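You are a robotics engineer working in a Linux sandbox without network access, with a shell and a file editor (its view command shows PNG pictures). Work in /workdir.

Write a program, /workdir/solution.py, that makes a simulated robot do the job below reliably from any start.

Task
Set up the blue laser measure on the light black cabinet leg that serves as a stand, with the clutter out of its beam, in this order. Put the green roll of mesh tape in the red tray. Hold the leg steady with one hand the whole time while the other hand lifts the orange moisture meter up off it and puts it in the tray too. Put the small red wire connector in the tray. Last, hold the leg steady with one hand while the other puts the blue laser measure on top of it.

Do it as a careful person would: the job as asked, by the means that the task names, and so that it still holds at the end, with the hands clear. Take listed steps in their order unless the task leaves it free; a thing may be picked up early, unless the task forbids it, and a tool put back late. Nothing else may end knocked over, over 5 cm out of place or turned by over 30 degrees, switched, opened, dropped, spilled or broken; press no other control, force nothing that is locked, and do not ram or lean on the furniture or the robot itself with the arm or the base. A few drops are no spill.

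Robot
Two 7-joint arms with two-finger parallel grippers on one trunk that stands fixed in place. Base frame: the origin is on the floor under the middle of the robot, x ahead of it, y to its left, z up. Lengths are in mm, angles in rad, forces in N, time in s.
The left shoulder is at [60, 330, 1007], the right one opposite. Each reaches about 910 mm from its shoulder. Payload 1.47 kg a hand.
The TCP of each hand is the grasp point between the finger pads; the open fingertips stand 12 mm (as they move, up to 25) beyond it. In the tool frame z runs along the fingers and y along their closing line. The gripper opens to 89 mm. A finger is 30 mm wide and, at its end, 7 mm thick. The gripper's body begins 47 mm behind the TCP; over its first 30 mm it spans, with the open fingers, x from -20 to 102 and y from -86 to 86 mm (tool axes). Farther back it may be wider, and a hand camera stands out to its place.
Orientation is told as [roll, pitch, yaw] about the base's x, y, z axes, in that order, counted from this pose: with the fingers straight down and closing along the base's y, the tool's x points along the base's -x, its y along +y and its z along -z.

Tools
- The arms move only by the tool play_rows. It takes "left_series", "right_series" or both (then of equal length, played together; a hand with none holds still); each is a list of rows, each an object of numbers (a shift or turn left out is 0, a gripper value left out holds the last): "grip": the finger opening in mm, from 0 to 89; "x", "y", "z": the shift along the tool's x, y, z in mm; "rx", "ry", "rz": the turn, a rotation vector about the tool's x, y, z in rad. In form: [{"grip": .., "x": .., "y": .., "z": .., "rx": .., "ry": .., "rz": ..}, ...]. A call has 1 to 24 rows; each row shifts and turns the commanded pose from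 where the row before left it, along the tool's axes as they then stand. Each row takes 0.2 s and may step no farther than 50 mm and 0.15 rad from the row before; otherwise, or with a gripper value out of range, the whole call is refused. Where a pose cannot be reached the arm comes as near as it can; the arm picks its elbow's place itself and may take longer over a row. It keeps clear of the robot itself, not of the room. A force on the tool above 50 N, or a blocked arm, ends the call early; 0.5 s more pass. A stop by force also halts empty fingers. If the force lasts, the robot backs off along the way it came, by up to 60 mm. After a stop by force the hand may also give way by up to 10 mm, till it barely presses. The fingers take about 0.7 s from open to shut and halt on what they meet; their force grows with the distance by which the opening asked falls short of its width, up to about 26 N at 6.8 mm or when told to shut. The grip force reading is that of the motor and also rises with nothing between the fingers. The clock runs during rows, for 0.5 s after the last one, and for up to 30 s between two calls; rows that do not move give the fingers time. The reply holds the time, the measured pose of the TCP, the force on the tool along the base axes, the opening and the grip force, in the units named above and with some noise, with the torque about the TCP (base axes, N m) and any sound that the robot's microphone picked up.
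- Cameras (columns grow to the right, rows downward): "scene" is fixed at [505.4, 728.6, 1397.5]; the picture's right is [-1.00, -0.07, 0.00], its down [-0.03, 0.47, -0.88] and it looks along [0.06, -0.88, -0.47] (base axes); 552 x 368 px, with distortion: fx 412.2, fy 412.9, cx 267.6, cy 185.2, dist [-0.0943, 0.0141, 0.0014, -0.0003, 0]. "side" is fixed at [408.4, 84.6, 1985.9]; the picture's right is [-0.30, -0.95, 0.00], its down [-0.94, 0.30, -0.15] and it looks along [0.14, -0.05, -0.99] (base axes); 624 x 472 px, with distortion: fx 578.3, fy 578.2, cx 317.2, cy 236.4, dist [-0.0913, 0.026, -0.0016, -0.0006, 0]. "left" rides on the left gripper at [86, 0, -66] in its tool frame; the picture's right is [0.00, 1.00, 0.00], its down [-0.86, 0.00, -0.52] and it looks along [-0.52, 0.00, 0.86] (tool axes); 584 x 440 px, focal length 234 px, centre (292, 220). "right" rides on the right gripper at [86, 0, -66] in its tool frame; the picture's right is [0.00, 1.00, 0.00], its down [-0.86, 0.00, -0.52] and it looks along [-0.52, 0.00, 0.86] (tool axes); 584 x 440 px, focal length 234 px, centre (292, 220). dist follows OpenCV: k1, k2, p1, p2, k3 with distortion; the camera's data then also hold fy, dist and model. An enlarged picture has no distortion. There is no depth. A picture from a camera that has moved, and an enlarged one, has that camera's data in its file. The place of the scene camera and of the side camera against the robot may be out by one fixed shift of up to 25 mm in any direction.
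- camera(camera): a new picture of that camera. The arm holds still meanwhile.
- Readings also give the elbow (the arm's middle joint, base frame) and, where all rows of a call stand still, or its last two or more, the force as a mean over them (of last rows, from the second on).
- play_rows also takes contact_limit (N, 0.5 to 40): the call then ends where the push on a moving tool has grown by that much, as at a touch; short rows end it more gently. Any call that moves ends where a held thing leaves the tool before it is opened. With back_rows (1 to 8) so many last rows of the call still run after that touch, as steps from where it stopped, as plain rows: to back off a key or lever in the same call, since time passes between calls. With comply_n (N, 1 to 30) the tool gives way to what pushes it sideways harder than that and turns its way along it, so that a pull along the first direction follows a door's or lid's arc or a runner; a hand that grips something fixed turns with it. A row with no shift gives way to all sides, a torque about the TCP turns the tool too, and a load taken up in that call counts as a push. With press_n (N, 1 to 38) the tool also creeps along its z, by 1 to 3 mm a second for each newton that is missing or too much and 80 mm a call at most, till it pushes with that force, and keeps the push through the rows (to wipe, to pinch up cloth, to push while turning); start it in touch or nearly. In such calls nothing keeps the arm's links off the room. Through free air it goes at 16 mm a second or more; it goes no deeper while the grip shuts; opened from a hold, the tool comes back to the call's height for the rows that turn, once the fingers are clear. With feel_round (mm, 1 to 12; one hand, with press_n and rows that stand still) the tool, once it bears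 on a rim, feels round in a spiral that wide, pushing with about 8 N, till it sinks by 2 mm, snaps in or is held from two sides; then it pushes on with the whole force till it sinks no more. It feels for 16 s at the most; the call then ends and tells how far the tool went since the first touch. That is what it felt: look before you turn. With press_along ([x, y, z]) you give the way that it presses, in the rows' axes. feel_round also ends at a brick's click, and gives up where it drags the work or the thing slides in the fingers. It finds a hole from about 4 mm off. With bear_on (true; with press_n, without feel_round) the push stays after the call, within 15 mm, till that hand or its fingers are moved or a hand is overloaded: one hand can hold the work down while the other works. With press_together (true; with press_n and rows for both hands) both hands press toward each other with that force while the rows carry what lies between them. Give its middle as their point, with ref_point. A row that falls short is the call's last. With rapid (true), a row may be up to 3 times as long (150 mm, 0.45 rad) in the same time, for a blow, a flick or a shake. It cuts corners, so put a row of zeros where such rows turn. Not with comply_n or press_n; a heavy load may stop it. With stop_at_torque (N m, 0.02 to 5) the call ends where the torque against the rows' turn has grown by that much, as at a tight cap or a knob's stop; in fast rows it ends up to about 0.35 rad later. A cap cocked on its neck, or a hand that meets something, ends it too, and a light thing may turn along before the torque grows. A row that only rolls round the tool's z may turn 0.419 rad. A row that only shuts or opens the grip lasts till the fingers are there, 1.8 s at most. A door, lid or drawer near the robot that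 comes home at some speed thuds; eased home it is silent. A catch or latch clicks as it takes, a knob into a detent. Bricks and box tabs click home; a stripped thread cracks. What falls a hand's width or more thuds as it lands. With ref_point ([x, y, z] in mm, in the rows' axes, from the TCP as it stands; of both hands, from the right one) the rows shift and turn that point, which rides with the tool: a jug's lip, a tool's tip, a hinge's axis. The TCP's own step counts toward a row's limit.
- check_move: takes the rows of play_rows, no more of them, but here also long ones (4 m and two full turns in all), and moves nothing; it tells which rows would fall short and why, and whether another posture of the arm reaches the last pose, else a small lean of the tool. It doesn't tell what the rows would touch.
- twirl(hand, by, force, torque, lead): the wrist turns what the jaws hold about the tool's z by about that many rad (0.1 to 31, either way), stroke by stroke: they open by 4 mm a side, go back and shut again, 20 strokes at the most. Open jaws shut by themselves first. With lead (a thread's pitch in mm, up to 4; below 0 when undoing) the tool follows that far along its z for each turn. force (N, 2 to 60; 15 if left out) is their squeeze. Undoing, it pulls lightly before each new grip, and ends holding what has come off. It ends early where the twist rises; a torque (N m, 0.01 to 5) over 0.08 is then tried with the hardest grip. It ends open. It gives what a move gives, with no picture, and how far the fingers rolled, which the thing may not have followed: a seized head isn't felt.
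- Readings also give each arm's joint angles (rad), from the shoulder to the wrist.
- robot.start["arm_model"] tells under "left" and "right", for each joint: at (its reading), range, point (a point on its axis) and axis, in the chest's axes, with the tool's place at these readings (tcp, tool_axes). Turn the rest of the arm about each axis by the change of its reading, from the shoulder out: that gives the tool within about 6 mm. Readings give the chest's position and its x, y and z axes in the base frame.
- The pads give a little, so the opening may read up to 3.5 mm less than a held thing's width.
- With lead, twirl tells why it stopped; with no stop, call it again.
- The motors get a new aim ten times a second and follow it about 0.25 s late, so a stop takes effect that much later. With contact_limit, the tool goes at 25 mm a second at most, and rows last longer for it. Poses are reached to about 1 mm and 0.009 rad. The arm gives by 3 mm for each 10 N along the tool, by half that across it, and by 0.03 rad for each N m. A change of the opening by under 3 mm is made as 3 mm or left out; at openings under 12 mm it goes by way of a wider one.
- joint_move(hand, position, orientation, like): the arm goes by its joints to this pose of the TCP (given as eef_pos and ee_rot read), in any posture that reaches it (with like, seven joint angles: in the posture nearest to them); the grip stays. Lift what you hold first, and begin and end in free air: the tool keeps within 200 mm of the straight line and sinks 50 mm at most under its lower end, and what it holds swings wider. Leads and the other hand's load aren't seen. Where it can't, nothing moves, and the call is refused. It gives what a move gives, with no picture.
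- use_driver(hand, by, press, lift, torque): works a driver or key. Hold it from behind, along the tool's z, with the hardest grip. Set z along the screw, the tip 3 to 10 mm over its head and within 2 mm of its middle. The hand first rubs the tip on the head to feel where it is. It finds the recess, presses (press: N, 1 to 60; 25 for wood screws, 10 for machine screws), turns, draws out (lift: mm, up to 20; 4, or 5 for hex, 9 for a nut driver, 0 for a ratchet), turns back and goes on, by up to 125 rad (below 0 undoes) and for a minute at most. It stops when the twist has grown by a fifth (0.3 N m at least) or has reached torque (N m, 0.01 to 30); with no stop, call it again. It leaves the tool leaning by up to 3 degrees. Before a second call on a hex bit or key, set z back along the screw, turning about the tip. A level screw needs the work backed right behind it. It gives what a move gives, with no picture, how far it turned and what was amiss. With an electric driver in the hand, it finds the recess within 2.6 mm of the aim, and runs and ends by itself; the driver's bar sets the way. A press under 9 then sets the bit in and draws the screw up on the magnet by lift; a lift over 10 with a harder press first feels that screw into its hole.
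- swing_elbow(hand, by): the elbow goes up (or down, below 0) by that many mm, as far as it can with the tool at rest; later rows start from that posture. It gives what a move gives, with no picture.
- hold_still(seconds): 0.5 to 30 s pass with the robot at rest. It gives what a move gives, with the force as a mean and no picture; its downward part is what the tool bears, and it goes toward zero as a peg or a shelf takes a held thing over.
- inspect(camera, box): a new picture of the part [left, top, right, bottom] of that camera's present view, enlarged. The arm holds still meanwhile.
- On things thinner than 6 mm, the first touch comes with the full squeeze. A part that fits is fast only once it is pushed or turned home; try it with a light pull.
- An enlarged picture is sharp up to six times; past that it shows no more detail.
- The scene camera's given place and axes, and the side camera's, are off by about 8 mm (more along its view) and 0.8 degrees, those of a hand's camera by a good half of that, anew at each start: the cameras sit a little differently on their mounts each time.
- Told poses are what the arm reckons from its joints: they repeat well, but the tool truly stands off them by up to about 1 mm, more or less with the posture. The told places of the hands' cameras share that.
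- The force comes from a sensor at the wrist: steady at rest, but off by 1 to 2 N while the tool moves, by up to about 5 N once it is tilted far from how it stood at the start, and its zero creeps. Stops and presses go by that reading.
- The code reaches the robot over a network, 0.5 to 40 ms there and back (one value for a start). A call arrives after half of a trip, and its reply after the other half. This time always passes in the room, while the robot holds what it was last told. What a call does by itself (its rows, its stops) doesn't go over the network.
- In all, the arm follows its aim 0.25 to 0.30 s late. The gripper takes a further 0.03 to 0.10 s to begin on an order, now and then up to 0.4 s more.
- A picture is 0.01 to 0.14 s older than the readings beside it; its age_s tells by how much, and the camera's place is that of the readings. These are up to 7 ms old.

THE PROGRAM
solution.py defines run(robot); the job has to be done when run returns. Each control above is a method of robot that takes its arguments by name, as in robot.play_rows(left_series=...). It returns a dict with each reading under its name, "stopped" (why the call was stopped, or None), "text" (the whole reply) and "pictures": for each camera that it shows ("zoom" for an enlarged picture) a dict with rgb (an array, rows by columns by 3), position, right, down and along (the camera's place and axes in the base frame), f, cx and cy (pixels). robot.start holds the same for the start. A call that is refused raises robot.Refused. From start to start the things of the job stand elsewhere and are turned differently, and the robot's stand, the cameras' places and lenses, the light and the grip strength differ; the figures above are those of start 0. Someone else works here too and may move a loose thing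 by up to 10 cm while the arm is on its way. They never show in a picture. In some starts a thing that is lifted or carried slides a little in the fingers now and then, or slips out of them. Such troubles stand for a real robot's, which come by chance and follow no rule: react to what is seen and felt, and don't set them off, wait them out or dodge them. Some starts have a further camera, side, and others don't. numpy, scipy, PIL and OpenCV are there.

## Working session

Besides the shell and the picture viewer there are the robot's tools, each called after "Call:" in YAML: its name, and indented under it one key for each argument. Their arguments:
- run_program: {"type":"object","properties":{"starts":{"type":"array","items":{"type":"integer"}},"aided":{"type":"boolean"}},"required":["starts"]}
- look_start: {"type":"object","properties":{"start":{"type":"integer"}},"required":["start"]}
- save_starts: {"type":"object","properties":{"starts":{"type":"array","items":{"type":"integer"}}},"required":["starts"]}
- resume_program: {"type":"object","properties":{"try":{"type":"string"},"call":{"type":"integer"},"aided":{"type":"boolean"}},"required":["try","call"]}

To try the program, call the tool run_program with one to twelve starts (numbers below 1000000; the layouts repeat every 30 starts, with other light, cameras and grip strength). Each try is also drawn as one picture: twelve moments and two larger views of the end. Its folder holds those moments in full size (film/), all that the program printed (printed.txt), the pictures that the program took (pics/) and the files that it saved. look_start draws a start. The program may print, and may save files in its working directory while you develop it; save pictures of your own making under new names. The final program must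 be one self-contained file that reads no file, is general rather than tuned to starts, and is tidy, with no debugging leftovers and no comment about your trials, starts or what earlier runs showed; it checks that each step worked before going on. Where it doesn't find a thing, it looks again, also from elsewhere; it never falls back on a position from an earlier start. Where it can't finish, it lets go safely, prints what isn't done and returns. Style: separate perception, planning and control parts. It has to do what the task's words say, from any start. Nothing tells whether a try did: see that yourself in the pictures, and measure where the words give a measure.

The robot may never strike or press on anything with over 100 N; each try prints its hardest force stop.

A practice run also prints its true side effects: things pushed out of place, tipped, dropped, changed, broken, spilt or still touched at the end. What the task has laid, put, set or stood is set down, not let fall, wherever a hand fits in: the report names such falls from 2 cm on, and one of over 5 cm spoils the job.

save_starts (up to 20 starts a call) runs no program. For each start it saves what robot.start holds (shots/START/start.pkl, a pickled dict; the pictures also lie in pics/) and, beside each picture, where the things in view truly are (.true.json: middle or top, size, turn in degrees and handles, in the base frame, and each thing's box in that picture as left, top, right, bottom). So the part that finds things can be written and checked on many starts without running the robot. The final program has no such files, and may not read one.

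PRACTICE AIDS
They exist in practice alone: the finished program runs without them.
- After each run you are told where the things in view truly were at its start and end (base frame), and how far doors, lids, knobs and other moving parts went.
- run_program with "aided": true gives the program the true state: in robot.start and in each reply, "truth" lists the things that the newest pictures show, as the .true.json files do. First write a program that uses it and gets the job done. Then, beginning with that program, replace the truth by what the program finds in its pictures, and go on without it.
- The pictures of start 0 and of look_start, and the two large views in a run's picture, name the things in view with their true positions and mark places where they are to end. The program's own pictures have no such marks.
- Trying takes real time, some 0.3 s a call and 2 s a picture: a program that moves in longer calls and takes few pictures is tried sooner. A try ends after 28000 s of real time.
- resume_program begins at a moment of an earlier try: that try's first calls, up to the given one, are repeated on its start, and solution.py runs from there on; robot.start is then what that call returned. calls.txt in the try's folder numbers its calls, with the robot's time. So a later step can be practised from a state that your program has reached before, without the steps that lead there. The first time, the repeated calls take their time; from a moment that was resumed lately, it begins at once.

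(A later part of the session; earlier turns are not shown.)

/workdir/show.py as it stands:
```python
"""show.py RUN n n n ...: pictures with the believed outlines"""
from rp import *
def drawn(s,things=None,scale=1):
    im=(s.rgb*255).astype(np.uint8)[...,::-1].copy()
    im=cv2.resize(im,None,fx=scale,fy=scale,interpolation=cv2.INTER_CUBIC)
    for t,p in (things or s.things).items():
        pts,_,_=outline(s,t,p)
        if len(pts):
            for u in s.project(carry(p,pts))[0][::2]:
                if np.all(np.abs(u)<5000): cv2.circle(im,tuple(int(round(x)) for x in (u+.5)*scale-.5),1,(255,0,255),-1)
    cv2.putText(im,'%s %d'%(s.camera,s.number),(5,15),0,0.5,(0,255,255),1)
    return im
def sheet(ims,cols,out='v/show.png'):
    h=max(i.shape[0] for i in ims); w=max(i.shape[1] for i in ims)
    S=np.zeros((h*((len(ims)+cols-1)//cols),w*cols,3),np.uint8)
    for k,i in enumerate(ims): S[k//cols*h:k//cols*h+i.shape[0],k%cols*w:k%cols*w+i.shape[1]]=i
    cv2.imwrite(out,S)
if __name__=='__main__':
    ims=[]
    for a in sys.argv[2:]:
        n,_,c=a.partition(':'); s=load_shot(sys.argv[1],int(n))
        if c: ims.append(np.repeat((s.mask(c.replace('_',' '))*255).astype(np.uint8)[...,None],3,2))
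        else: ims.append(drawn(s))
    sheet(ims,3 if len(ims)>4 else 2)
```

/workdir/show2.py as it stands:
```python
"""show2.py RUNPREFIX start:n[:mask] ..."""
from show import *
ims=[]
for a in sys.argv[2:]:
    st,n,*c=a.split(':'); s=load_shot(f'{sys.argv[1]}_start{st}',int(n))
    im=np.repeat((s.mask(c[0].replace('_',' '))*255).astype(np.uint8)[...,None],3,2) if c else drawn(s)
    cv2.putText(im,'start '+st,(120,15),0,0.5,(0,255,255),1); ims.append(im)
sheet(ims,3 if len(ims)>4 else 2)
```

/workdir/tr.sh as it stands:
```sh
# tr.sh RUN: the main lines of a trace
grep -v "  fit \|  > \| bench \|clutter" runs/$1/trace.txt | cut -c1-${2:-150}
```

```bash
cd /workdir && for r in 175 144 148; do echo "--- $r"; bash tr.sh 036_start$r 170; done
```

```text
--- 175
 28.3|   2       spot connector l7,l8,r9,r10 [622.  206.3 903. ] 0 up 1 sup 0.79 view 1.00 moved - err [-2.   1.3  0. ]
 28.3|  14 tape end {-1: np.float64(14.174723738013029), 1: np.float64(14.079839644462812)}
 28.3|  14 ===== mesh tape
 28.3|  14 PLAN 1 none
 28.3|  15 PLAN 2 drag right [-15. -30.] 11.00
 63.5|  16       spot tape r16 [ 937. -177.  915.] 0 up 1 sup 0.87 view 0.99 moved 31.74 err [-1. -0.  0.]
 68.6|  16 PLAN 3 r 6.2(g4.6 t52 x57 o28|d1.3 sh0 cl10) None
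 68.6|  19 PLAN 4 r 8.4(g4.6 t52 x57 o28|d1.4 sh0 cl10) None
 85.8|  19 gripped mesh tape 48.80 49
 87.8|  19 in hand mesh tape 0.87 0.59 True [ 2.2 -0.4 -2. ] [-1.2  0.3 -1.4] s22 err [-0.5 -0.5 -0.1]
 87.8|  19 delivery 1.27 short 0 cl 8.31 [ 659.1 -145.8  919. ]
 91.1|  19 in hand mesh tape 0.87 0.59 True [-0.1  0.   0. ] [-0.   0.1  0. ] s23 err [-0.5  0.1  0.5]
 93.3|  19 in hand mesh tape 1.00 0.59 True [ 0.2  0.1 -0.2] [-0.  -0.1  0.3] s24 err [-1.  -0.5  0.1]
 95.6|  19 in hand mesh tape 1.00 0.59 True [-0.1 -0.1  0.1] [-0.1 -0.2  0.4] s25 err [-0.4 -0.8  0.7]
 95.6|  19       spot measure r25 [887.9 292.7 905. ] -102 up 1 sup 0.69 view 1.00 moved 1.00 err [-0.1  2.7 -0. ]
105.5|  19 set down True [-0.5 -0.2  0.8]
115.2|  19 ===== moisture meter
115.2|  21 PLAN 5 r 6.3(g2.8 t52 x44 o28|d2.8 sh0 cl1) hold 0.7 spare 45 slope 11
124.6|  21       spot meter l30 [ 757.9   98.7 1004. ] 92 up 1 sup 0.88 view 1.00 moved 1.96 err [ 1.9 -0.8 -0. ]
127.0|  21 SETBACK the moisture meter is not where it was
133.6|  23 PLAN 6 r 5.9(g2.5 t52 x31 o28|d2.8 sh0 cl4) hold 0.7 spare 44 slope 15
139.4|  23       spot meter l34 [ 756.5   99.8 1004. ] -90 up 1 sup 0.80 view 1.00 moved 1.15 err [ 0.5  0.3 -0. ]
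141.9|  23 SETBACK the moisture meter is not where it was
145.6|  25 PLAN 7 r 6.3(g2.8 t52 x44 o28|d2.8 sh0 cl1) hold 0.7 spare 44 slope 11
157.3|  26       spot leg l39 none
172.6|  26       spot measure r43 [887.6 291.1 905. ] -102 up 1 sup 0.67 view 1.00 moved 0.55 err [-0.4  1.1 -0. ]
178.0|  26 gripped moisture meter 55.10 55
182.3|  26 in hand moisture meter 1.00 0.49 False [-6.5 -0.5 -1.4] [ 0.7 -0.6 -0.4] s45 err [-0.2 -0.2 -0.5]
182.3|  26 delivery 2.80 short 0 cl 2.14 [ 779.4 -171.1  908. ]
182.3|  26 in hand moisture meter 1.00 0.49 True [-0.  -0.1  0.1] [0.2 0.  0.1] s46 err [-0.3 -0.1 -0.4]
182.3|  26       spot measure r46 [887.  291.5 905. ] -101 up 1 sup 0.72 view 1.00 moved 0.04 err [-1.   1.5 -0. ]
185.1|  26 in hand moisture meter 0.94 0.77 True [ 0.  -0.1  0.5] [0.2 0.2 0.2] s47 err [-0.2  0.2 -0.3]
185.1|  27       spot measure r47 [886.7 292.6 905. ] -100 up 1 sup 0.76 view 0.68 moved 1.10 err [-1.3  2.6 -0. ]
187.3|  27 in hand moisture meter 0.94 0.80 True [0.1 0.  0.1] [ 0.  -0.6  0.4] s48 err [-0.9 -0.  -1.2]
193.6|  27 set down True [ 0.2  0.3 -1.5]
207.8|  27       spot leg l50 [759.7  94.9 940. ] 0 up 1 sup 0.96 view 1.00 moved 7.82 err [ 1.7 -5.1  0. ]
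212.0|  27 ===== wire connector
212.0|  29 PLAN 8 r 3.9(g0.9 t30 x24 o28|d3.0 sh10 cl4) None
218.6|  29       spot connector r53 [622.8 205.7 903. ] 0 up 1 sup 0.70 view 1.00 moved 0.74 err [-1.2  0.7 -0. ]
221.0|  29       spot connector r54 [623.1 204.9 903. ] 0 up 1 sup 0.72 view 1.00 moved 0.98 err [-0.9 -0.1 -0. ]
227.0|  29 gripped wire connector 13.70 18
228.2|  29 delivery 2.73 short 10 cl 4.81 [ 659.3 -145.2  907. ]
239.5|  29 set down False [-0.3 -0.5 -0.6]
246.9|  29 ===== laser measure
246.9|  30 PLAN 9 none
246.9|  53 PLAN 10 drag left [-240.   60.] 6.84
294.4|  53       spot measure l66 [663.1 345.9 905. ] -118 up 1 sup 1.00 view 1.00 moved 14.75 err [ 0.1 -0.1 -0. ]
297.3|  56 PLAN 11 l 5.0(g1.1 t43 x34 o28|d2.0 sh0 cl5) hold 0.8 spare 10 slope 19
297.3| 161 PLAN 12 drag left [-60. -60.] 6.39
351.6| 161       spot measure l73 [661.2 427.4 905. ] -120 up 1 sup 0.83 view 1.00 moved 81.47 err [-0.8  0.4 -0. ]
354.0| 161 SETBACK the laser measure is not where it was
357.7| 162 PLAN 13 l 2.8(g1.2 t34 x45 o28|d1.6 sh0 cl7) None
371.4| 162 gripped laser measure 54.80 55
372.6| 162 in hand laser measure 0.95 0.81 True [0.5 0.  0.1] [-0.1 -0.2 -0. ] s80 err [-0.  -0.7  0.1]
372.6| 163 delivery 1.57 short 0 cl 6.66 [ 757.3  100.  1005. ]
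374.7| 163 in hand laser measure 0.95 0.81 True [-0.   0.   0.1] [-0.1  0.  -0.1] s81 err [-0.9 -0.7 -0. ]
378.5| 163 in hand laser measure 0.96 0.81 True [ 0.   0.1 -0. ] [-0.1 -0.1 -0.1] s82 err [-0.7 -0.7 -0.3]
381.5| 163 in hand laser measure 0.89 0.69 False [-0.4 -0.2 -1.3] [0.2 1.  0.1] s83 err [-0.4 -0.4 -1. ]
386.6| 163 set down True [-0.   0.1 -1.5]
--- 144
 29.1|   3       spot connector l7,l8,r9,r10 none
 29.1|   3       spot connector s5,s6,l7,l8,r9,r10 none
 29.1|  40 tape end {-1: np.float64(7.911139263808605), 1: np.float64(6.712926967328668)}
 29.1|  40 ===== mesh tape
 29.1|  45 PLAN 1 r 2.3(g0.6 t0 x53 o28|d1.7 sh0 cl4) None
 78.4|  46 gripped mesh tape 41.10 44
 82.9|  46 in hand mesh tape 0.95 0.49 True [ 0.3 -1.7  1.3] [0.3 0.  0.2] s16 err [ 0.2 -1.   0.9]
 82.9|  46 delivery 2.55 short 0 cl 0.62 [ 404.2 -125.8  919. ]
 84.8|  46 in hand mesh tape 0.94 0.49 True [-0.3  0.1 -0.1] [-0.3 -0.3  0.1] s17 err [ 0.3 -0.8  1.5]
 87.8|  46 in hand mesh tape 0.72 0.49 True [ 0.3 -0.2  0.1] [0.2 0.2 0.6] s18 err [-0.1 -0.8  0.9]
 90.5|  46 in hand mesh tape 0.97 0.49 True [0.1 0.1 0.1] [-0.1  0.2  0.3] s19 err [ 0.4 -0.5  0.8]
 96.4|  46 set down True [0.5 0.4 2.1]
106.8|  46 ===== moisture meter
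106.8|  49 PLAN 2 r 4.1(g1.3 t34 x48 o28|d1.9 sh0 cl2) hold 0.6 spare 50 slope 11
114.6|  49       spot tray l23 [ 430.8 -157.1  920. ] 144 up 1 sup 0.73 view 0.93 moved 8.46 err [-7.2 -3.1  0. ]
114.6|  49       spot tape l23 [ 397.3 -129.1  919. ] -0 up 1 sup 0.70 view 0.71 moved 8.20 err [-7.7 -4.1  0. ]
136.5|  50 gripped moisture meter 54.70 55
140.5|  50 in hand moisture meter 0.92 0.62 True [-1.2 -0.6  0.6] [ 0.4 -0.9 -0.3] s30 err [-0.8 -1.4  0.1]
140.5|  50 delivery 2.67 short 5 cl 4.97 [ 505.6 -195.4  908. ]
142.5|  50 in hand moisture meter 0.99 0.66 True [ 0.1 -0.  -0. ] [-0.  -1.  -0.1] s31 err [-0.7 -0.9 -0.5]
144.9|  50 in hand moisture meter 0.91 0.81 True [-0.   0.   0.3] [-0.1  0.4 -0.2] s32 err [-0.7 -0.7  0.1]
146.7|  50 in hand moisture meter 0.98 0.81 True [-0.1  0.   0.9] [-0.   1.   0.1] s33 err [-1.5 -0.9  1. ]
150.8|  50 set down False [ 0.5 -0.7 -0.2]
169.1|  51 ===== wire connector
169.1|  51       spot connector s36,s37 [743.3   3.7 903. ] -0 up 1 sup 0.73 view 1.00 moved - err [1.3 0.7 0. ]
176.8|  54 PLAN 3 l 4.6(g1.3 t15 x22 o28|d2.9 sh5 cl4) None
185.9|  54       spot connector l41 [742.7   2.6 903. ] 0 up 1 sup 0.61 view 1.00 moved 0.07 err [ 0.7 -0.4  0. ]
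194.8|  54 gripped wire connector 13.60 18
195.9|  55 delivery 2.91 short 5 cl 4.07 [ 402.2 -127.2  907. ]
209.5|  55 set down False [0.6 0.  0.4]
217.9|  55 ===== laser measure
217.9|  55 PLAN 4 none
217.9|  75 PLAN 5 drag left [-169.7   84.9] 5.32
265.4|  76 PLAN 6 l 3.7(g1.0 t34 x34 o28|d0.8 sh0 cl11) hold 0.8 spare 10 slope 15
270.8|  76       spot measure r58 none
273.8|  77       spot measure r59 none
276.2|  77       spot measure r60 none
278.5|  77       spot measure r61 none
290.4|  77       spot measure l63 none
291.6|  77       spot measure l64 none
292.8|  77 SETBACK the laser measure is not where it was
298.7|  77       spot measure l65 [800.8 238.8 905. ] 55 up 1 sup 0.78 view 1.00 moved 88.01 err [-0.2 -0.2 -0. ]
300.9|  78 PLAN 7 l 2.0(g1.0 t43 x34 o28|d1.0 sh0 cl11) None
307.1|  78       spot measure l68 [800.9 239.1 905. ] 55 up 1 sup 0.68 view 1.00 moved 0.38 err [-0.1  0.1 -0. ]
315.4|  78 gripped laser measure 55.30 55
316.5|  78 in hand laser measure 1.00 0.94 True [-0.8  0.1 -1.8] [-0.   0.4 -0.1] s71 err [-0.2  0.  -0.7]
316.5|  78 delivery 1.01 short 0 cl 9.78 [ 674.7  -41.  1005. ]
318.5|  78 in hand laser measure 0.93 0.94 True [-0.1 -0.1  0.1] [-0.1 -0.3 -0.1] s72 err [-0.4  0.4 -0.8]
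320.7|  78 in hand laser measure 1.00 0.94 True [0. 0. 0.] [-0.   0.2  0. ] s73 err [-0.1  0.4 -0.8]
322.9|  78 in hand laser measure 1.00 0.76 True [-0.1 -0.1  0.2] [-0.3  0.2 -0.2] s74 err [ 0.1  0.6 -0. ]
326.6|  78 set down True [ 0.3 -0.3 -0.9]
340.9|  78       spot measure r76 none
--- 148
 25.1|   2       spot tape l7,l8,r9,r10 [596.8 155.6 915. ] 0 up 1 sup 0.67 view 0.79 moved 0.00 err [-0.2  0.6  0. ]
 25.1|   2       spot measure l7,l8,r9,r10 none
 25.1|   2       spot connector l7,l8,r9,r10 [414.5 328.6 903. ] -0 up 1 sup 0.78 view 1.00 moved - err [-0.5  0.6  0. ]
 25.1|  30 tape end {-1: np.float64(12.16706586535309), 1: np.float64(12.472245212411202)}
 25.1|  30 ===== mesh tape
 25.1|  56 PLAN 1 none
 25.1| 124 PLAN 2 drag right [ 0. 15.] 3.00
110.3| 131 PLAN 3 r 1.9(g1.0 t12 x53 o28|d0.9 sh0 cl9) None
130.8| 131 gripped mesh tape 45.50 46
132.0| 131 in hand mesh tape 0.97 0.47 True [0.1 0.4 0.8] [ 0.2  0.2 -0. ] s22 err [ 0.2 -0.2 -0. ]
132.0| 131 delivery 0.84 short 0 cl 9.19 [327.2 204.8 919. ]
133.9| 131 in hand mesh tape 0.96 0.47 True [ 0.1 -0.1  0.1] [-0.2  0.   0.3] s23 err [-0.2 -0.3 -0.4]
136.6| 131 in hand mesh tape 0.97 0.47 True [ 0.1 -0.   0.1] [ 0.1  0.1 -0.1] s24 err [-0.  -0.6 -0.3]
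138.6| 131 in hand mesh tape 0.96 0.47 True [-0.  0. -0.] [0.  0.  0.2] s25 err [ 0.2 -0.2 -0.6]
138.6| 131       spot connector r25 [414.8 329.8 903. ] 0 up 1 sup 0.57 view 0.82 moved 1.26 err [-0.2  1.8 -0. ]
145.4| 131 set down True [-0.5 -0.5  0.6]
154.8| 131 ===== moisture meter
154.8| 138 PLAN 4 r 4.2(g1.7 t34 x57 o28|d1.5 sh0 cl2) hold 0.8 spare 48 slope 11
175.3| 138       spot connector l32 none
193.9| 138 gripped moisture meter 55.20 55
197.2| 138 in hand moisture meter 1.00 0.63 True [-0.9 -0.8 -0.3] [ 0.5 -1.5 -1. ] s36 err [-0.8 -0.2 -1.6]
197.2| 139 delivery 2.32 short 5 cl 4.83 [450.3 211.8 908. ]
197.2| 139 in hand moisture meter 1.00 0.62 True [-0.  -0.1 -0. ] [ 0.1 -0.1 -0.1] s37 err [-0.9 -0.2 -1.6]
199.7| 139 in hand moisture meter 0.96 0.80 True [-0.2  0.3  1.5] [-0.4  1.3  0.1] s38 err [-0.1 -0.6 -0.3]
201.7| 139 in hand moisture meter 0.96 0.85 True [ 0.1 -0.1  0.5] [ 0.4 -0.   0.3] s39 err [ 0.5 -0.5 -0.4]
206.9| 139 set down False [-0.4 -0.2  0.1]
222.0| 139       spot connector l41 [414.7 327.4 903. ] -0 up 1 sup 0.66 view 1.00 moved 1.42 err [-0.3 -0.6  0. ]
226.4| 139 ===== wire connector
226.4| 140 PLAN 5 l 2.3(g0.7 t0 x19 o28|d1.5 sh0 cl5) None
232.2| 140       spot connector l44 [415.1 328.9 903. ] 0 up 1 sup 0.67 view 1.00 moved 0.14 err [ 0.1  0.9 -0. ]
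239.9| 141 gripped wire connector 16.70 18
241.1| 141 delivery 1.31 short 0 cl 5.05 [327.1 202.8 907. ]
252.5| 141 set down True [-0.2 -0.5 -0.1]
260.3| 141 ===== laser measure
260.3| 143 PLAN 6 none
260.3| 168 PLAN 7 l 6.1(g0.6 t0 x23 o28|d1.1 sh0 cl11) None
300.2| 168 gripped laser measure 55.20 55
301.3| 168 in hand laser measure 0.88 0.82 True [ 1.2  0.2 -0.3] [-0.   0.3  0.3] s57 err [-1.5  1.  -0.1]
301.3| 168 delivery 0.52 short 0 cl 10.13 [470.8 428.  905. ]
303.0| 168 in hand laser measure 0.86 0.82 True [ 0.1 -0.  -0.1] [-0.  -0.1 -0.1] s58 err [-1.8  0.7 -0.3]
305.6| 168 in hand laser measure 0.99 0.82 True [-0.1  0.1  0.2] [-0.7 -0.4 -0.2] s59 err [-1.2  0.1  0.4]
308.3| 168 in hand laser measure 1.00 0.81 True [-0.2  0.1  0.2] [ 0.2 -0.   0.2] s60 err [0.5 0.4 0.1]
313.1| 168 set down True [-0.  -0.6  0.6]
324.3| 171 PLAN 8 r 3.4(g1.6 t34 x55 o28|d0.6 sh0 cl13) hold 0.9 spare 19 slope 11
355.4| 171 gripped laser measure 54.80 55
356.6| 171 in hand laser measure 0.99 0.84 True [ 0.2  0.1 -0.7] [-0.1 -0.4  0.1] s71 err [ 0.3 -0.2 -0.3]
356.6| 171 delivery 0.58 short 0 cl 10.82 [ 374.1  450.3 1005. ]
358.7| 171 in hand laser measure 0.99 0.84 True [ 0.  -0.1 -0.1] [0.3 0.1 0.3] s72 err [-0.  -0.2 -0.8]
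360.3| 171 in hand laser measure 0.97 0.78 True [ 0.  0. -0.] [-0.  -0.1  0. ] s73 err [-0.6  0.  -1.1]
361.9| 172 in hand laser measure 0.94 0.66 True [ 0.  0. -0.] [-0.1 -0.  -0.1] s74 err [-0.1 -0.5 -0.7]
365.8| 172 set down True [ 0.3 -0.   0.1]
```

```bash
cd /workdir && grep -n "meter" runs/036_start175/trace.txt | sed -n 1,30p | cut -c1-170; python show2.py 036 175:29 175:30 175:31 175:34; bash tr.sh 036_start146 170 | sed -n '/slipped/,$p'
```

```text
14: 28.3|   2       fit meter l7,l8,r9,r10 [ 755.1  100.6 1004. ] -90 up 1 sup 0.93 view 0.86 moved 0.01 err [-0.9  1.1 -0. ]
22: 28.3|  14       fit meter s11,s12 [ 755.1  100.8 1004. ] -90 up 1 sup 0.85 view 1.00 moved 0.21 err [-0.9  1.3 -0. ]
49: 68.6|  16       fit meter s17,s18 [ 755.1  100.8 1004. ] -90 up 1 sup 0.84 view 1.00 moved 0.22 err [-0.9  1.3 -0. ]
73: 93.3|  19       fit meter r24 [ 754.3  101.4 1004. ] -90 up 1 sup 0.93 view 0.81 moved 1.23 err [-1.7  1.9 -0. ]
79: 95.6|  19       fit meter r25 [ 755.   101.1 1004. ] -90 up 1 sup 0.84 view 1.00 moved 0.59 err [-1.   1.6 -0. ]
98:115.2|  19 ===== moisture meter
100:115.2|  19       fit meter s27,s28 [ 755.1  100.8 1004. ] -90 up 1 sup 0.82 view 1.00 moved 0.28 err [-0.9  1.3 -0. ]
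109:120.8|  21       fit meter l29 [ 756.1   99.6 1004. ] -90 up 1 sup 0.94 view 1.00 moved 1.42 err [ 0.1  0.1 -0. ]
114:124.6|  21       fit meter l30 [ 756.5   98.6 1004. ] -90 up 1 sup 0.65 view 1.00 moved 1.06 err [ 0.5 -0.9 -0. ]
115:124.6|  21       spot meter l30 [ 757.9   98.7 1004. ] 92 up 1 sup 0.88 view 1.00 moved 1.96 err [ 1.9 -0.8 -0. ]
120:125.8|  21       fit meter l31 [ 757.9   98.8 1004. ] 92 up 1 sup 0.86 view 1.00 moved 0.04 err [ 1.9 -0.7 -0. ]
124:127.0|  21 SETBACK the moisture meter is not where it was
129:133.6|  21       fit meter s32,s33 [ 755.7  100.6 1004. ] 91 up 1 sup 0.58 view 1.00 moved 2.89 err [-0.3  1.1 -0. ]
138:139.4|  23       fit meter l34 [ 756.5   99.8 1004. ] 90 up 1 sup 0.58 view 1.00 moved 1.16 err [ 0.5  0.3 -0. ]
139:139.4|  23       spot meter l34 [ 756.5   99.8 1004. ] -90 up 1 sup 0.80 view 1.00 moved 1.15 err [ 0.5  0.3 -0. ]
143:140.7|  23       fit meter l35 [ 756.3   99.6 1004. ] -90 up 1 sup 0.87 view 1.00 moved 0.23 err [ 0.3  0.1 -0. ]
146:141.9|  23 SETBACK the moisture meter is not where it was
150:145.6|  23       fit meter s36,s37 [ 755.2  100.7 1004. ] -90 up 1 sup 0.83 view 1.00 moved 1.63 err [-0.8  1.2 -0. ]
160:153.7|  25       fit meter l38 [ 756.3   99.6 1004. ] -90 up 1 sup 0.96 view 1.00 moved 0.03 err [ 0.3  0.1 -0. ]
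165:157.3|  26       fit meter l39 [ 756.7   98.5 1004. ] -91 up 1 sup 0.78 view 1.00 moved 1.14 err [ 0.7 -1.  -0. ]
171:159.8|  26       fit meter l40 [ 756.1   99.9 1004. ] -90 up 1 sup 0.80 view 1.00 moved 0.40 err [ 0.1  0.4 -0. ]
180:170.0|  26       fit meter r42 [ 756.6  100.2 1004. ] -89 up 1 sup 0.86 view 0.56 moved 0.72 err [-1.2 -0.3 -0. ]
184:172.6|  26       fit meter r43 [ 756.9  100.5 1004. ] -89 up 1 sup 0.97 view 0.58 moved 0.39 err [-1.  0. -0.]
189:175.1|  26       fit meter r44 [ 757.1  100.2 1004. ] -89 up 1 sup 1.00 view 0.64 moved 0.40 err [-0.7 -0.3 -0. ]
193:178.0|  26 gripped moisture meter 55.10 55
196:182.3|  26 in hand moisture meter 1.00 0.49 False [-6.5 -0.5 -1.4] [ 0.7 -0.6 -0.4] s45 err [-0.2 -0.2 -0.5]
200:182.3|  26 in hand moisture meter 1.00 0.49 True [-0.  -0.1  0.1] [0.2 0.  0.1] s46 err [-0.3 -0.1 -0.4]
205:185.1|  26 in hand moisture meter 0.94 0.77 True [ 0.  -0.1  0.5] [0.2 0.2 0.2] s47 err [-0.2  0.2 -0.3]
212:187.3|  27 in hand moisture meter 0.94 0.80 True [0.1 0.  0.1] [ 0.  -0.6  0.4] s48 err [-0.9 -0.  -1.2]
227:199.1|  27       fit meter r49 [ 779.5 -169.2  908. ] -110 up 1 sup 0.94 view 1.00 moved 1.90 err [-1.1  0.7 -0. ]
235.6|  30 SETBACK the laser measure slipped out of the fingers
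240.6|  31       spot measure l63 none
240.6|  32       spot measure l64 none
240.6|  33       spot measure s65,s66 [888.7 164.5 905. ] -27 up 1 sup 0.83 view 1.00 moved 42.33 err [ 2.7  3.5 -0. ]
248.4|  34 PLAN 6 l 1.9(g0.9 t43 x34 o28|d1.0 sh0 cl7) None
262.6|  34 gripped laser measure 54.80 55
263.8|  34 in hand laser measure 1.00 0.93 True [-0.1  0.3 -0.6] [-0.  -0.2 -0.1] s73 err [-0.2  0.6  0.2]
263.8|  34 delivery 1.04 short 0 cl 6.46 [ 741.8   37.  1005. ]
266.0|  34 in hand laser measure 1.00 0.93 True [ 0.  0. -0.] [ 0.  -0.1  0. ] s74 err [-0.1  0.8 -0.3]
268.1|  34 in hand laser measure 1.00 0.94 True [-0.  -0.  -0.1] [ 0.1  0.  -0. ] s75 err [-0.7 -0.5 -0.3]
270.2|  34 in hand laser measure 0.98 0.77 True [ 0.  -0.2  0.1] [-0.3 -0.  -0.4] s76 err [-1.5 -0.8  0.1]
273.4|  34 set down True [-0.1 -1.  -0.9]
289.1|  35       spot measure r78 [ 743.5   24.3 1017.5] -180 up 0 sup 0.57 view 1.00 moved 17.50 err [  0.5 -12.7  12.5]
```

View /workdir/v/show.png

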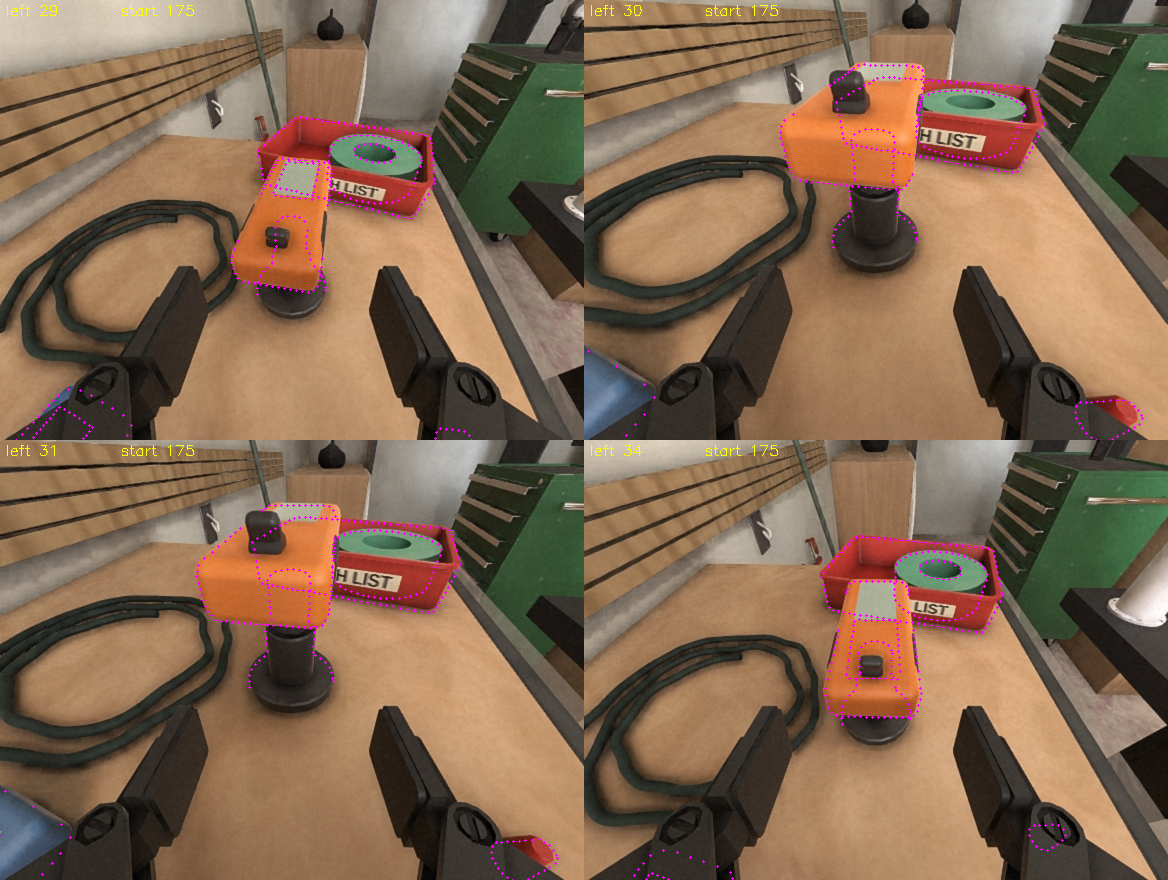

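```bash
cd /workdir && cat src/b_perception.py
```

```text
# ======================================================================================
# Perception
# ======================================================================================

# Ranges of hue (degrees), saturation and value.
COLOURS = {
    "green": ((85, 0.16, 0.12), (175, 1, 1)),
    "red": ((-15, 0.48, 0.15), (13, 1, 1)),
    "orange": ((14, 0.58, 0.25), (30, 1, 1)),
    "blue": ((188, 0.17, 0.12), (240, 1, 1)),
    "wood": ((16, 0.12, 0.2), (50, 0.7, 1)),
}


class Shot:
    """One picture, without distortion, and the place that its camera is told to have.

    mounts holds a correction for each camera. gap is the opening of the camera's own hand,
    bodies are balls round the arms in its view, things the known poses of the things and
    bench that of the bench.
    """

    def __init__(self, camera, picture, mounts, gap=None, bodies=(), things=(), bench=None):
        self.camera, self.mounts, self.gap, self.bench = camera, mounts, gap, bench
        self.bodies, self.things = np.reshape(bodies, (-1, 4)), dict(things)
        self.lens = np.array([[picture["f"], 0, picture["cx"]],
                              [0, picture.get("fy", picture["f"]), picture["cy"]], [0, 0, 1]])
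        rgb = np.ascontiguousarray(picture["rgb"])
        if picture.get("dist") is not None:
            rgb = cv2.undistort(rgb, self.lens, np.array(picture["dist"], float))
        self.rgb = cv2.GaussianBlur(rgb.astype(np.float32) / 255, (0, 0), 0.6)
        self.shades = np.sqrt(self.rgb)
        self.hsv = cv2.cvtColor(self.rgb, cv2.COLOR_RGB2HSV)
        self.hsv[..., 0] = (self.hsv[..., 0] + 60) % 360 - 60
        self.size = np.array(rgb.shape[1::-1])
        axes = np.column_stack([picture["right"], picture["down"], picture["along"]])
        self.told = pose_of(picture["position"], Rotation.from_matrix(axes).as_matrix())
        self.masks = {}

    @property
    def pose(self):
        return self.told @ nudge(self.mounts[self.camera])

    @property
    def tool(self):
        return self.told @ invert(HAND_CAMERA)

    def mask(self, colour):
        if colour not in self.masks:
            saturation, value = self.hsv[..., 1], self.hsv[..., 2]
            if colour == "grey":
                found = (saturation < 0.22) | (value < 0.16)
            elif colour == "light green":
                green = self.mask("green") > 0
                found = green & (value > 0.68 * np.percentile(np.r_[value[green], 0], 80))
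            elif colour == "black":
                found = ((saturation < 0.3) & (value < 0.5)) | (value < 0.16)
            else:
                low, high = (np.array(end, np.float32) for end in COLOURS[colour])
                found = cv2.inRange(self.hsv, low, high) > 0
            self.masks[colour] = found.astype(np.float32)
        return self.masks[colour]

    def project(self, points):
        """Pixels and depths of points."""
        local = carry(invert(self.pose), points)
        depth = local[..., 2]
        return (local @ self.lens.T)[..., :2] / np.maximum(depth, 1e-3)[..., None], depth

    def on_level(self, pixels, height):
        """Where the rays through these pixels meet a level plane."""
        pose = self.pose
        rays = np.c_[pixels, np.ones(len(pixels))] @ invert(self.lens).T @ pose[:3, :3].T
        return pose[:3, 3] + rays * (height - pose[2, 3]) / np.minimum(rays[:, 2:], -1e-3)

    def shows(self, pixels, border=2):
        return np.all((pixels >= border) & (pixels < self.size - 1 - border), axis=-1)

    def silhouette(self, parts, pose, grow=0):
        image = np.zeros(self.size[::-1], np.uint8)
        for part in parts:
            pixels, depth = self.project(carry(pose, part))
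            if (depth > 8).sum() > 2:
                hull = cv2.convexHull(np.round(pixels[depth > 8] * 8).astype(np.int32))
                cv2.fillConvexPoly(image, hull, 1, shift=3)
        if grow:
            change = cv2.dilate if grow > 0 else cv2.erode
            image = change(image, np.ones((2 * abs(grow) + 1,) * 2, np.uint8))
        return image

    def behind_robot(self):
        """The pixels that the robot's own fingers or arms take up."""
        if "robot" not in self.masks:
            image = np.zeros(self.size[::-1], np.uint8)
            if self.camera in HANDS:
                shape = fingers(self.gap)
                image = self.silhouette(shape.parts + shape.covers, self.tool, grow=6)
            pixels, depths = self.project(self.bodies[:, :3])
            for pixel, depth, radius in zip(pixels, depths, self.bodies[:, 3]):
                if depth > radius:
                    size = self.lens[0, 0] * radius / depth
                    cv2.circle(image, tuple(int(value) for value in pixel), int(size), 1, -1)
            self.masks["robot"] = image.astype(np.float32)
        return self.masks["robot"]

    def behind_things(self, points, itself):
        """Which points are hidden by the other things or by the dust sheet."""
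        rays = self.pose[:3, 3] - points
        spans = length(rays)[:, None]
        walk = points[:, None] + (rays / spans)[:, None] * np.minimum(
            np.arange(6, 240, 7), spans)[..., None]
        hidden = np.zeros(len(points), bool)
        if self.bench is not None and self.camera not in HANDS:
            lines = points[:, None] + rays[:, None] * np.linspace(0, 0.8, 50)[:, None]
            from_sheet = from_box(carry(invert(self.bench), lines), *FIXTURES["dust sheet"])
            hidden = from_sheet.min(axis=1) < 30
        for thing, pose in self.things.items():
            near = length(walk - pose[:3, 3]) < thing.radius
            if thing is not itself and near.any():
                near[near] = thing.distance(carry(invert(pose), walk[near])) < 0
                hidden |= near.any(axis=1)
        return hidden


def sample(image, pixels):
    """The image between its pixels, at an array of (column, row)."""
    grid = pixels.reshape(-1, pixels.shape[-2], 2).astype(np.float32)
    values = cv2.remap(image, grid, None, cv2.INTER_LINEAR, borderMode=cv2.BORDER_REPLICATE)
    return values.reshape(pixels.shape[:-1] + image.shape[2:])


def trace(shot, part, pose):
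    """Points of a convex part on its outline in a picture, with the outward normals there."""
    pixels, depth = shot.project(carry(pose, part))
    if depth.min() < 15:
        return np.zeros((0, 3)), np.zeros((0, 2))
    start = cv2.convexHull(pixels.astype(np.float32), returnPoints=False)[:, 0]
    end = np.roll(start, -1)
    sides = pixels[end] - pixels[start]
    spans = np.maximum(length(sides), 1e-6)
    marks = np.r_[0, np.cumsum(spans)]
    at = np.linspace(0, marks[-1], int(np.clip(marks[-1] / 3, 24, 200)), endpoint=False)
    side = np.searchsorted(marks, at, "right") - 1
    share = ((at - marks[side]) / spans[side])[:, None]
    return (part[start[side]] * (1 - share) + part[end[side]] * share,
            sides[side, ::-1] * [1, -1] / spans[side, None])


def outline(shot, shape, pose):
    """Where a shape's colour ends in a picture.

    Gives points of the shape, the normals out of the colour, and which points are the mark's.
    """
    steepness = 0.0
    if shape.mark is not None:
        steepness = unit((invert(pose) @ shot.pose)[:3, 3] - shape.mark.mean(axis=0))[2]
    parts = [shape.face] if shape.face is not None and steepness > 0.55 else shape.parts
    points, normals = map(np.vstack, zip(*[trace(shot, part, pose) for part in parts]))
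    if len(points) and len(shape.parts + shape.covers) > 1:
        beside = shot.project(carry(pose, points))[0] + 2 * normals
        body = shot.silhouette(shape.parts + shape.covers, pose).astype(np.float32)
        free = sample(body, beside) < 0.5
        points, normals = points[free], normals[free]
    if shape.plain is not None:
        points, normals = points[shape.plain(points)], normals[shape.plain(points)]
    count = len(points)
    if steepness > 0.3:
        inner, inward = trace(shot, shape.mark, pose)
        points, normals = np.vstack([points, inner]), np.vstack([normals, -inward])
    return points, normals, np.arange(len(points)) >= count


def find_edges(shot, colour, pixels, normals, reach):
    """How far along each normal an edge lies, to a fraction of a pixel; nan if there is none.

    From afar, only the end of the colour counts as one. Close by, any sharp change does too,
    because glare and reflections wash a colour out.
    """
    steps = np.arange(-reach - 5, reach + 5.1, 0.5)
    lines = pixels[:, None] + steps[:, None] * normals[:, None]
    total = np.cumsum(sample(shot.mask(colour), lines), axis=1)
    fall = (2 * total[:, 6:-6] - total[:, :-12] - total[:, 12:]) / 6
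    shades = sample(shot.shades, lines)
    contrast = length(shades[:, 2:] - shades[:, :-2])
    background = np.median(contrast, axis=1, keepdims=True)
    sharp = np.clip((contrast[:, 5:-5] - 1.5 * background) / 0.035, 0, 1)
    if reach > 5:
        evidence = fall * (0.4 + 0.6 * cv2.dilate(sharp, np.ones((1, 5), np.uint8)))
    else:
        evidence = np.maximum(sharp * (0.6 + 0.4 * fall), fall * (0.42 + 0.58 * sharp))
    best = np.argmax(evidence - 0.3 * np.abs(steps[6:-6]) / reach, axis=1)
    rows = np.arange(len(pixels))
    window = best[:, None] + 6 + np.arange(-3, 4)
    strength = contrast[rows[:, None], window - 1]
    weights = (strength / (strength.max(axis=1, keepdims=True) + 1e-6)) ** 4 + 1e-9
    offsets = np.sum(weights * steps[window], axis=1) / weights.sum(axis=1)
    return np.where(evidence[rows, best] > 0.45, offsets, np.nan)


class Sighting:
    """A shape's pose, as it is being fitted to its outline in some pictures.

    play tells how far the pose may move along and about the given axes.
    """

    def __init__(self, shape, pose, shots, play, axes=np.eye(3)):
        self.shape, self.pose, self.shots = shape, pose, shots
        self.play, self.axes = np.array(play, float), axes
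        self.moved = np.zeros(6)
        self.support = self.in_view = 0.0

    def move(self, step):
        self.moved += step
        self.pose = pose_of(self.pose[:3, 3] + self.axes @ step[:3],
                            (turn(*(self.axes @ step[3:])) @ self.pose)[:3, :3])

    def measure(self, shot, reach):
        """Edge offsets, their normals and slopes by pose and by mount, and the share in view."""
        points, normals, marked = outline(shot, self.shape, self.pose)
        points = carry(self.pose, points)
        pixels, _ = shot.project(points)
        seen = shot.shows(pixels)
        if seen.any() and self.shape.colour != "grey":
            seen &= sample(shot.behind_robot(), pixels) < 0.5
            seen[seen] = ~shot.behind_things(points[seen], self.shape)
        if not seen.any():
            return np.zeros(0), np.zeros((0, 2)), np.zeros((0, 6)), np.zeros((0, 6)), 0.0
        points, normals, pixels = points[seen], normals[seen], pixels[seen]
        camera = shot.pose
        local = carry(invert(camera), points)
        stride = np.clip(0.8 * shot.lens[0, 0] / local[:, 2].mean(), 1, 2)
        strides = stride * normals
        offsets = find_edges(shot, self.shape.colour, pixels, strides, reach)
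        if self.shape is TAPE and marked[seen].any():
            rim = marked[seen]
            offsets[rim] = find_edges(shot, "light green", pixels[rim], strides[rim], reach)
        scaled = normals * shot.lens.diagonal()[:2] / stride
        slope = np.c_[scaled, -np.sum(scaled * local[:, :2], axis=1) / local[:, 2]] / local[:, 2:]
        pull = slope @ camera[:3, :3].T
        by_pose = np.c_[pull @ self.axes, np.cross(points - self.pose[:3, 3], pull) @ self.axes]
        return offsets, normals, by_pose, -np.c_[slope, np.cross(local, slope)], seen.mean()


def agreement(fits, normals):
    """The share of an outline that lies on edges, with weight on the direction where it's least."""
    angles = np.arange(6) * np.pi / 6
    weights = (normals @ [np.cos(angles), np.sin(angles)]) ** 2
    overall = fits.sum() / max(len(fits), 1)
    return (overall + 2 * np.min((fits @ weights + 3 * overall) / (weights.sum(axis=0) + 3))) / 3


def adjust(sightings, reaches=(12, 12, 8, 5, 3, 3), cameras=()):
    """Move the sightings, and the mounts of the named cameras, till outlines lie on edges."""
    mounts = sightings[0].shots[0].mounts
    play = np.concatenate([s.play for s in sightings] + [mount_play(c) for c in cameras])
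    for reach in reaches:
        moved = np.concatenate([s.moved for s in sightings] + [mounts[c] for c in cameras])
        normal, rhs = np.diag(play ** -2.0), -moved * play ** -2.0
        for index, sighting in enumerate(sightings):
            fits, shares = [], []
            for shot in sighting.shots:
                offsets, normals, by_pose, by_mount, share = sighting.measure(shot, reach)
                fits.append((agreement(np.abs(offsets) < 1.6, normals), len(offsets)))
                shares.append(share)
                good = np.isfinite(offsets)
                slopes = np.zeros((good.sum(), len(play)))
                slopes[:, 6 * index:6 * index + 6] = by_pose[good]
                if shot.camera in cameras:
                    column = 6 * (len(sightings) + cameras.index(shot.camera))
                    slopes[:, column:column + 6] = by_mount[good]
                weights = 0.3 / (1 + (offsets[good] / (0.3 * reach)) ** 2) ** 2
                normal += slopes.T @ (slopes * weights[:, None])
                rhs += slopes.T @ (weights * offsets[good])
            fits, counts = np.array(fits).T
            sighting.support = fits @ counts / max(counts.sum(), 1)
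            sighting.in_view = max(shares)
        steps = np.linalg.solve(normal, rhs).reshape(-1, 6)
        for sighting, step in zip(sightings, steps):
            sighting.move(step)
        for camera, step in zip(cameras, steps[len(sightings):]):
            mounts[camera] = mounts[camera] + step


def mount_play(camera):
    return np.repeat((4.0, 0.008) if camera in HANDS else (18.0, 0.015), 3)


LOOSE = 1e3
FIXED = 1e-4


def leans(thing, pose):
    return resting_attitude(thing, pose)[2, :3] @ pose[2, :3] < 0.997 and thing is not CONNECTOR


def resting(thing, pose, shots, play=LOOSE):
    """A sighting of a thing that lies still: it may slide, and turn about the upright."""
    spin = min(1.0, play / thing.radius)
    if leans(thing, pose):
        return Sighting(thing, pose, shots, np.repeat((play, spin), 3))
    spins = not (thing.round and abs(pose[2, 2]) > 0.9)
    return Sighting(thing, pose, shots, (play, play, FIXED, FIXED, FIXED, spin if spins else FIXED))


def refit(thing, pose, shots):
    """A sighting of a thing near the pose where it is expected."""
    sighting = resting(thing, pose, shots, play=3.0)
    adjust([sighting], (6, 4, 3) if thing is CONNECTOR else (9, 5, 3, 3))
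    return sighting


def doubt(sighting):
    """By about how many mm a sighting may be off, from its distance, slant and share in view."""
    rays = np.array([(shot.pose - sighting.pose)[:3, 3] for shot in sighting.shots])
    slants = np.maximum(rays[:, 2] / length(rays), 0.2)
    return np.min((0.5 + length(rays) / 400) / slants) / np.sqrt(max(sighting.in_view, 0.1))


def patches(shot, thing, height, hidden):
    """Convex patches of a thing's colour that are about as large as it would be at a height."""
    mask = (shot.mask(thing.colour) > 0) & (shot.behind_robot() == 0) & (hidden == 0)
    count, labels, stats, middles = cv2.connectedComponentsWithStats(mask.astype(np.uint8))
    for label in sorted(range(1, count), key=lambda k: -stats[k, cv2.CC_STAT_AREA])[:40]:
        area = stats[label, cv2.CC_STAT_AREA]
        place = shot.on_level(middles[label][None], height)[0]
        if area < 6 or not (100 < place[0] < 1150 and abs(place[1]) < 900):
            continue
        whole = shot.silhouette(thing.parts, shift(*place)).sum()
        if 0.15 * whole < area < 2.2 * whole:
            hull = cv2.convexHull(cv2.findNonZero((labels == label).astype(np.uint8)))
            yield place, cv2.fillConvexPoly(np.zeros(mask.shape, np.float32), hull, 1.0)


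def guesses(shot, thing, level, attitude, hidden):
    """For each patch of its colour, the pose in which a thing lies best within the patch."""
    height = thing.standing(0, 0, level, 0, attitude)[2, 3]
    offsets = corners(*[np.linspace(-0.4, 0.4, 7) * thing.radius] * 2, (0,))
    spins = not (thing.round and abs(attitude[2, 2]) > 0.9)
    turns = [turn(z=yaw) @ attitude for yaw in np.arange(0, np.pi if spins else 0.1, np.pi / 12)]
    for place, patch in patches(shot, thing, height, hidden):
        poses = np.array([shift(*(place + offset)) @ spin for offset in offsets for spin in turns])
        pixels, _ = shot.project(carry(poses, thing.skin * 0.92))
        unseen = ~shot.shows(pixels) | (sample(shot.behind_robot(), pixels) > 0.5)
        inside = np.where(unseen, 0.7, sample(cv2.blur(patch, (5, 5)), pixels)).mean(axis=1)
        best = poses[np.argmax(inside)]
        yield best
        if not thing.round and thing is not TRAY or attitude[2, 0] ** 2 > 0.5:
            yield pose_of(best[:3, 3], (turn(z=np.pi) @ best)[:3, :3])


def merit(sighting):
    return sighting.support * min(1.0, sighting.in_view / 0.7)


def favour(sighting):
    """The merit of a sighting, and a bonus if the thing stands as it usually does."""
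    return merit(sighting) + 0.25 * (sighting.pose[2, 2] > 0.997)


def taken_up(shot, known):
    """The pixels of known things; what lies on the tape still shows against it."""
    hidden = np.zeros(shot.size[::-1], np.uint8)
    for thing, pose in known.items():
        hidden |= shot.silhouette(thing.parts, pose, grow=2) * (thing is not TAPE)
    if TAPE in known:
        hole = shot.silhouette([TAPE.mark], known[TAPE], grow=2)
        hidden &= 1 - (shot.silhouette([TAPE.face], known[TAPE], grow=-2) & (1 - hole))
    return hidden


def leaning(sighting):
    """Sightings of a thing that leans on something, grown from one of it lying flat."""
    shots, pose = sighting.shots, sighting.pose
    ray = (shots[0].pose - pose)[:3, 3]
    tilts = [(0, 0), (0.4, 0), (-0.4, 0), (0, 0.4), (0, -0.4)]
    for tilt, rise in itertools.product(tilts, (10, 35)):
        start = pose_of(pose[:3, 3] + ray * rise / ray[2], (pose @ turn(*tilt))[:3, :3])
        found = Sighting(sighting.shape, start, shots, np.repeat((30, 0.4), 3))
        adjust([found], (24, 16, 12, 8, 5, 3, 3))
        if -6 < sighting.shape.foot(found.pose) - BENCH_TOP < 75:
            yield found


def find(thing, shots, rests, known=None, allowed=lambda pose: True, may_lean=False):
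    """The best sighting of a thing in these pictures, or None.

    rests lists the (level, attitude) pairs to try; known holds the poses of things that
    could be taken for it.
    """
    found = []
    for shot in shots:
        hidden = taken_up(shot, known or {})
        for level, attitude in rests:
            for pose in filter(allowed, guesses(shot, thing, level, attitude, hidden)):
                sighting = resting(thing, pose, [shot])
                adjust([sighting], (5, 3, 3) if thing is CONNECTOR else (16, 12, 8, 5, 3))
                sighting.shots = shots
                adjust([sighting], (5, 3, 3))
                found.append(sighting)
    found.sort(key=favour, reverse=True)
    if may_lean and found and merit(found[0]) < 0.7:
        rival = max((one for flat in found[:4] for one in leaning(flat)), key=merit, default=None)
        if rival is not None and merit(rival) > max(merit(found[0]) + 0.15, 0.55):
            return rival
    return next((sighting for sighting in found if merit(sighting) > 0.42), None)


def find_in_hand(thing, shot, held):
    """Where a held thing lies in the tool frame, starting from where it was.

    Gives None if it isn't seen, or only end-on, which doesn't tell how it is tilted.
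    """
    tool = shot.tool
    if not thing.round and abs(unit((invert(held) @ HAND_CAMERA)[:3, 3])[0]) > 0.85:
        return None
    play = (20, 4, 20, 0.2, 0.3, 0.1) if thing is TAPE else (20, 1.0, 20, 0.03, 0.3, 0.03)
    best = unmoved = Sighting(thing, tool @ held, [shot], np.repeat((3, 0.05), 3).clip(max=play),
                              tool[:3, :3])
    adjust([unmoved], (6, 4, 3, 3))
    record = unmoved.support + 0.06
    for x, z, pitch in itertools.product((0, -14, 14), (0, 12), (0, -0.3, 0.3)):
        slid = Sighting(thing, tool @ shift(x, 0, z) @ turn(y=pitch) @ held, [shot], play,
                        tool[:3, :3])
        adjust([slid], (24, 16, 12, 8, 5, 3, 3))
        score = slid.support * min(1, 0.2 + slid.in_view / max(unmoved.in_view, 0.01))
        if score > record:
            best, record = slid, score
        if record > 0.75:
            break
    note('in hand', thing.name, best.support, best.in_view, best is unmoved, (invert(held) @ invert(tool) @ best.pose)[:3, 3], np.degrees(Rotation.from_matrix((invert(tool) @ best.pose @ invert(held))[:3, :3]).as_rotvec()), 's%d' % shot.number, off_truth(shot, thing, best.pose))  #DEV
    return invert(tool) @ best.pose if best.support > 0.4 and best.in_view > 0.15 else None


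def align_cameras(shots, known):
    """Correct the cameras' mounts on the things and the fingers; returns the things' poses."""
    cameras = tuple(sorted({shot.camera for shot in shots}))
    things = [resting(thing, pose, shots) for thing, pose in known]
    hands = [Sighting(fingers(shot.gap), shot.tool, [shot], [FIXED] * 6)
             for shot in shots if shot.camera in HANDS]
    plays = [sighting.play for sighting in things]
    for sighting in things:
        sighting.play = np.full(6, FIXED)
    adjust(things + hands, (24, 20, 16, 12), cameras)
    for sighting, play in zip(things, plays):
        sighting.play = play
    adjust(things + hands, (12, 8, 8, 5, 3, 3), cameras)
    return things


def bench_map(shots, known, cells, looks):
    """The mean of looks(shot, pixels) over the pictures for bench cells; nan where unseen."""
    total = weights = 0.0
    for shot in shots:
        pixels, depth = shot.project(cells)
        hidden = shot.behind_robot() + sum(shot.silhouette(t.parts, p, grow=3) for t, p in known)
        seen = shot.shows(pixels) & (depth > 50) & (sample(hidden, pixels) < 0.5)
        weight = (seen * (shot.lens[0, 0] / np.maximum(depth, 200)) ** 2)[..., None]
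        total, weights = total + weight * looks(shot, pixels), weights + weight
    return (total / np.where(weights > 0, weights, np.nan)).astype(np.float32)


def brightness_and_warmth(shot, pixels):
    red, _, blue = np.moveaxis(np.log(sample(shot.rgb, pixels) + 0.04), -1, 0)
    return np.stack([red, red - blue], axis=-1)


def find_bench(shots, known):
    """The pose of the bench's free front corner: x out past its end, y toward the wall.

    The front edge is a dark band beside the wooden top. The bench goes on as far as that
    band does, or as far as things stand on it.
    """
    if not known:
        return None
    x, y, _ = np.mean([pose[:3, 3] for _, pose in known], axis=0)
    cell, half = 4.0, 150
    marks = np.arange(-half, half + 1) * cell
    grid = np.stack(np.meshgrid(marks, marks, [0.0]), axis=-1)[:, :, 0]
    top = bench_map(shots, known, grid + [x, y, BENCH_TOP], brightness_and_warmth)
    best = (-np.inf, None)
    for yaw in np.radians(np.arange(-165, -60, 1.0)):
        turned = sample(top, carry(turn(z=yaw), grid[:half])[..., :2] / cell + half)
        step = turned[4:] - turned[:-4]
        edge = np.minimum(np.clip(step[..., 0] / 0.6, 0, 1), np.clip(step[..., 1] / 0.2, 0, 1))
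        runs = np.cumsum(np.nan_to_num(edge - 0.3) * (marks > -350), axis=1)
        runs = cv2.blur(runs, (1, 3))
        row, column = np.unravel_index(np.argmax(runs), runs.shape)
        if runs[row, column] > best[0]:
            corner = shift(marks[column], marks[row + 2] - 18)
            best = runs[row, column], shift(x, y, BENCH_TOP) @ turn(z=yaw) @ corner
    if best[0] < 15:
        return None
    farthest = max(carry(invert(best[1]) @ pose, thing.skin)[:, 0].max() for thing, pose in known)
    return best[1] @ shift(max(0.0, farthest))


def find_clutter(shots, known, bench):
    """The places of the bench that unknown things cover, as a search tree; None if it is bare."""
    grid = np.stack(np.meshgrid(np.arange(-900, -40, 4.0), np.arange(24, 560, 4.0), [0.0]), axis=-1)
    cells = carry(bench, grid[:, :, 0])

    def covered(shot, pixels):
        other_colour = (shot.mask("wood") == 0) & (shot.hsv[..., 2] < 0.8)
        return sample(other_colour.astype(np.float32), pixels)[..., None]

    found = np.nan_to_num(bench_map(shots, known, cells, covered)[..., 0]) > 0.55
    for thing, pose in known:
        found &= thing.distance(carry(invert(pose), cells + 5 * UP)) > 20
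    _, labels, stats, _ = cv2.connectedComponentsWithStats(found.astype(np.uint8))
    found &= stats[labels, cv2.CC_STAT_AREA] > 45
    return cKDTree(cells[found][:, :2]) if found.any() else None
```

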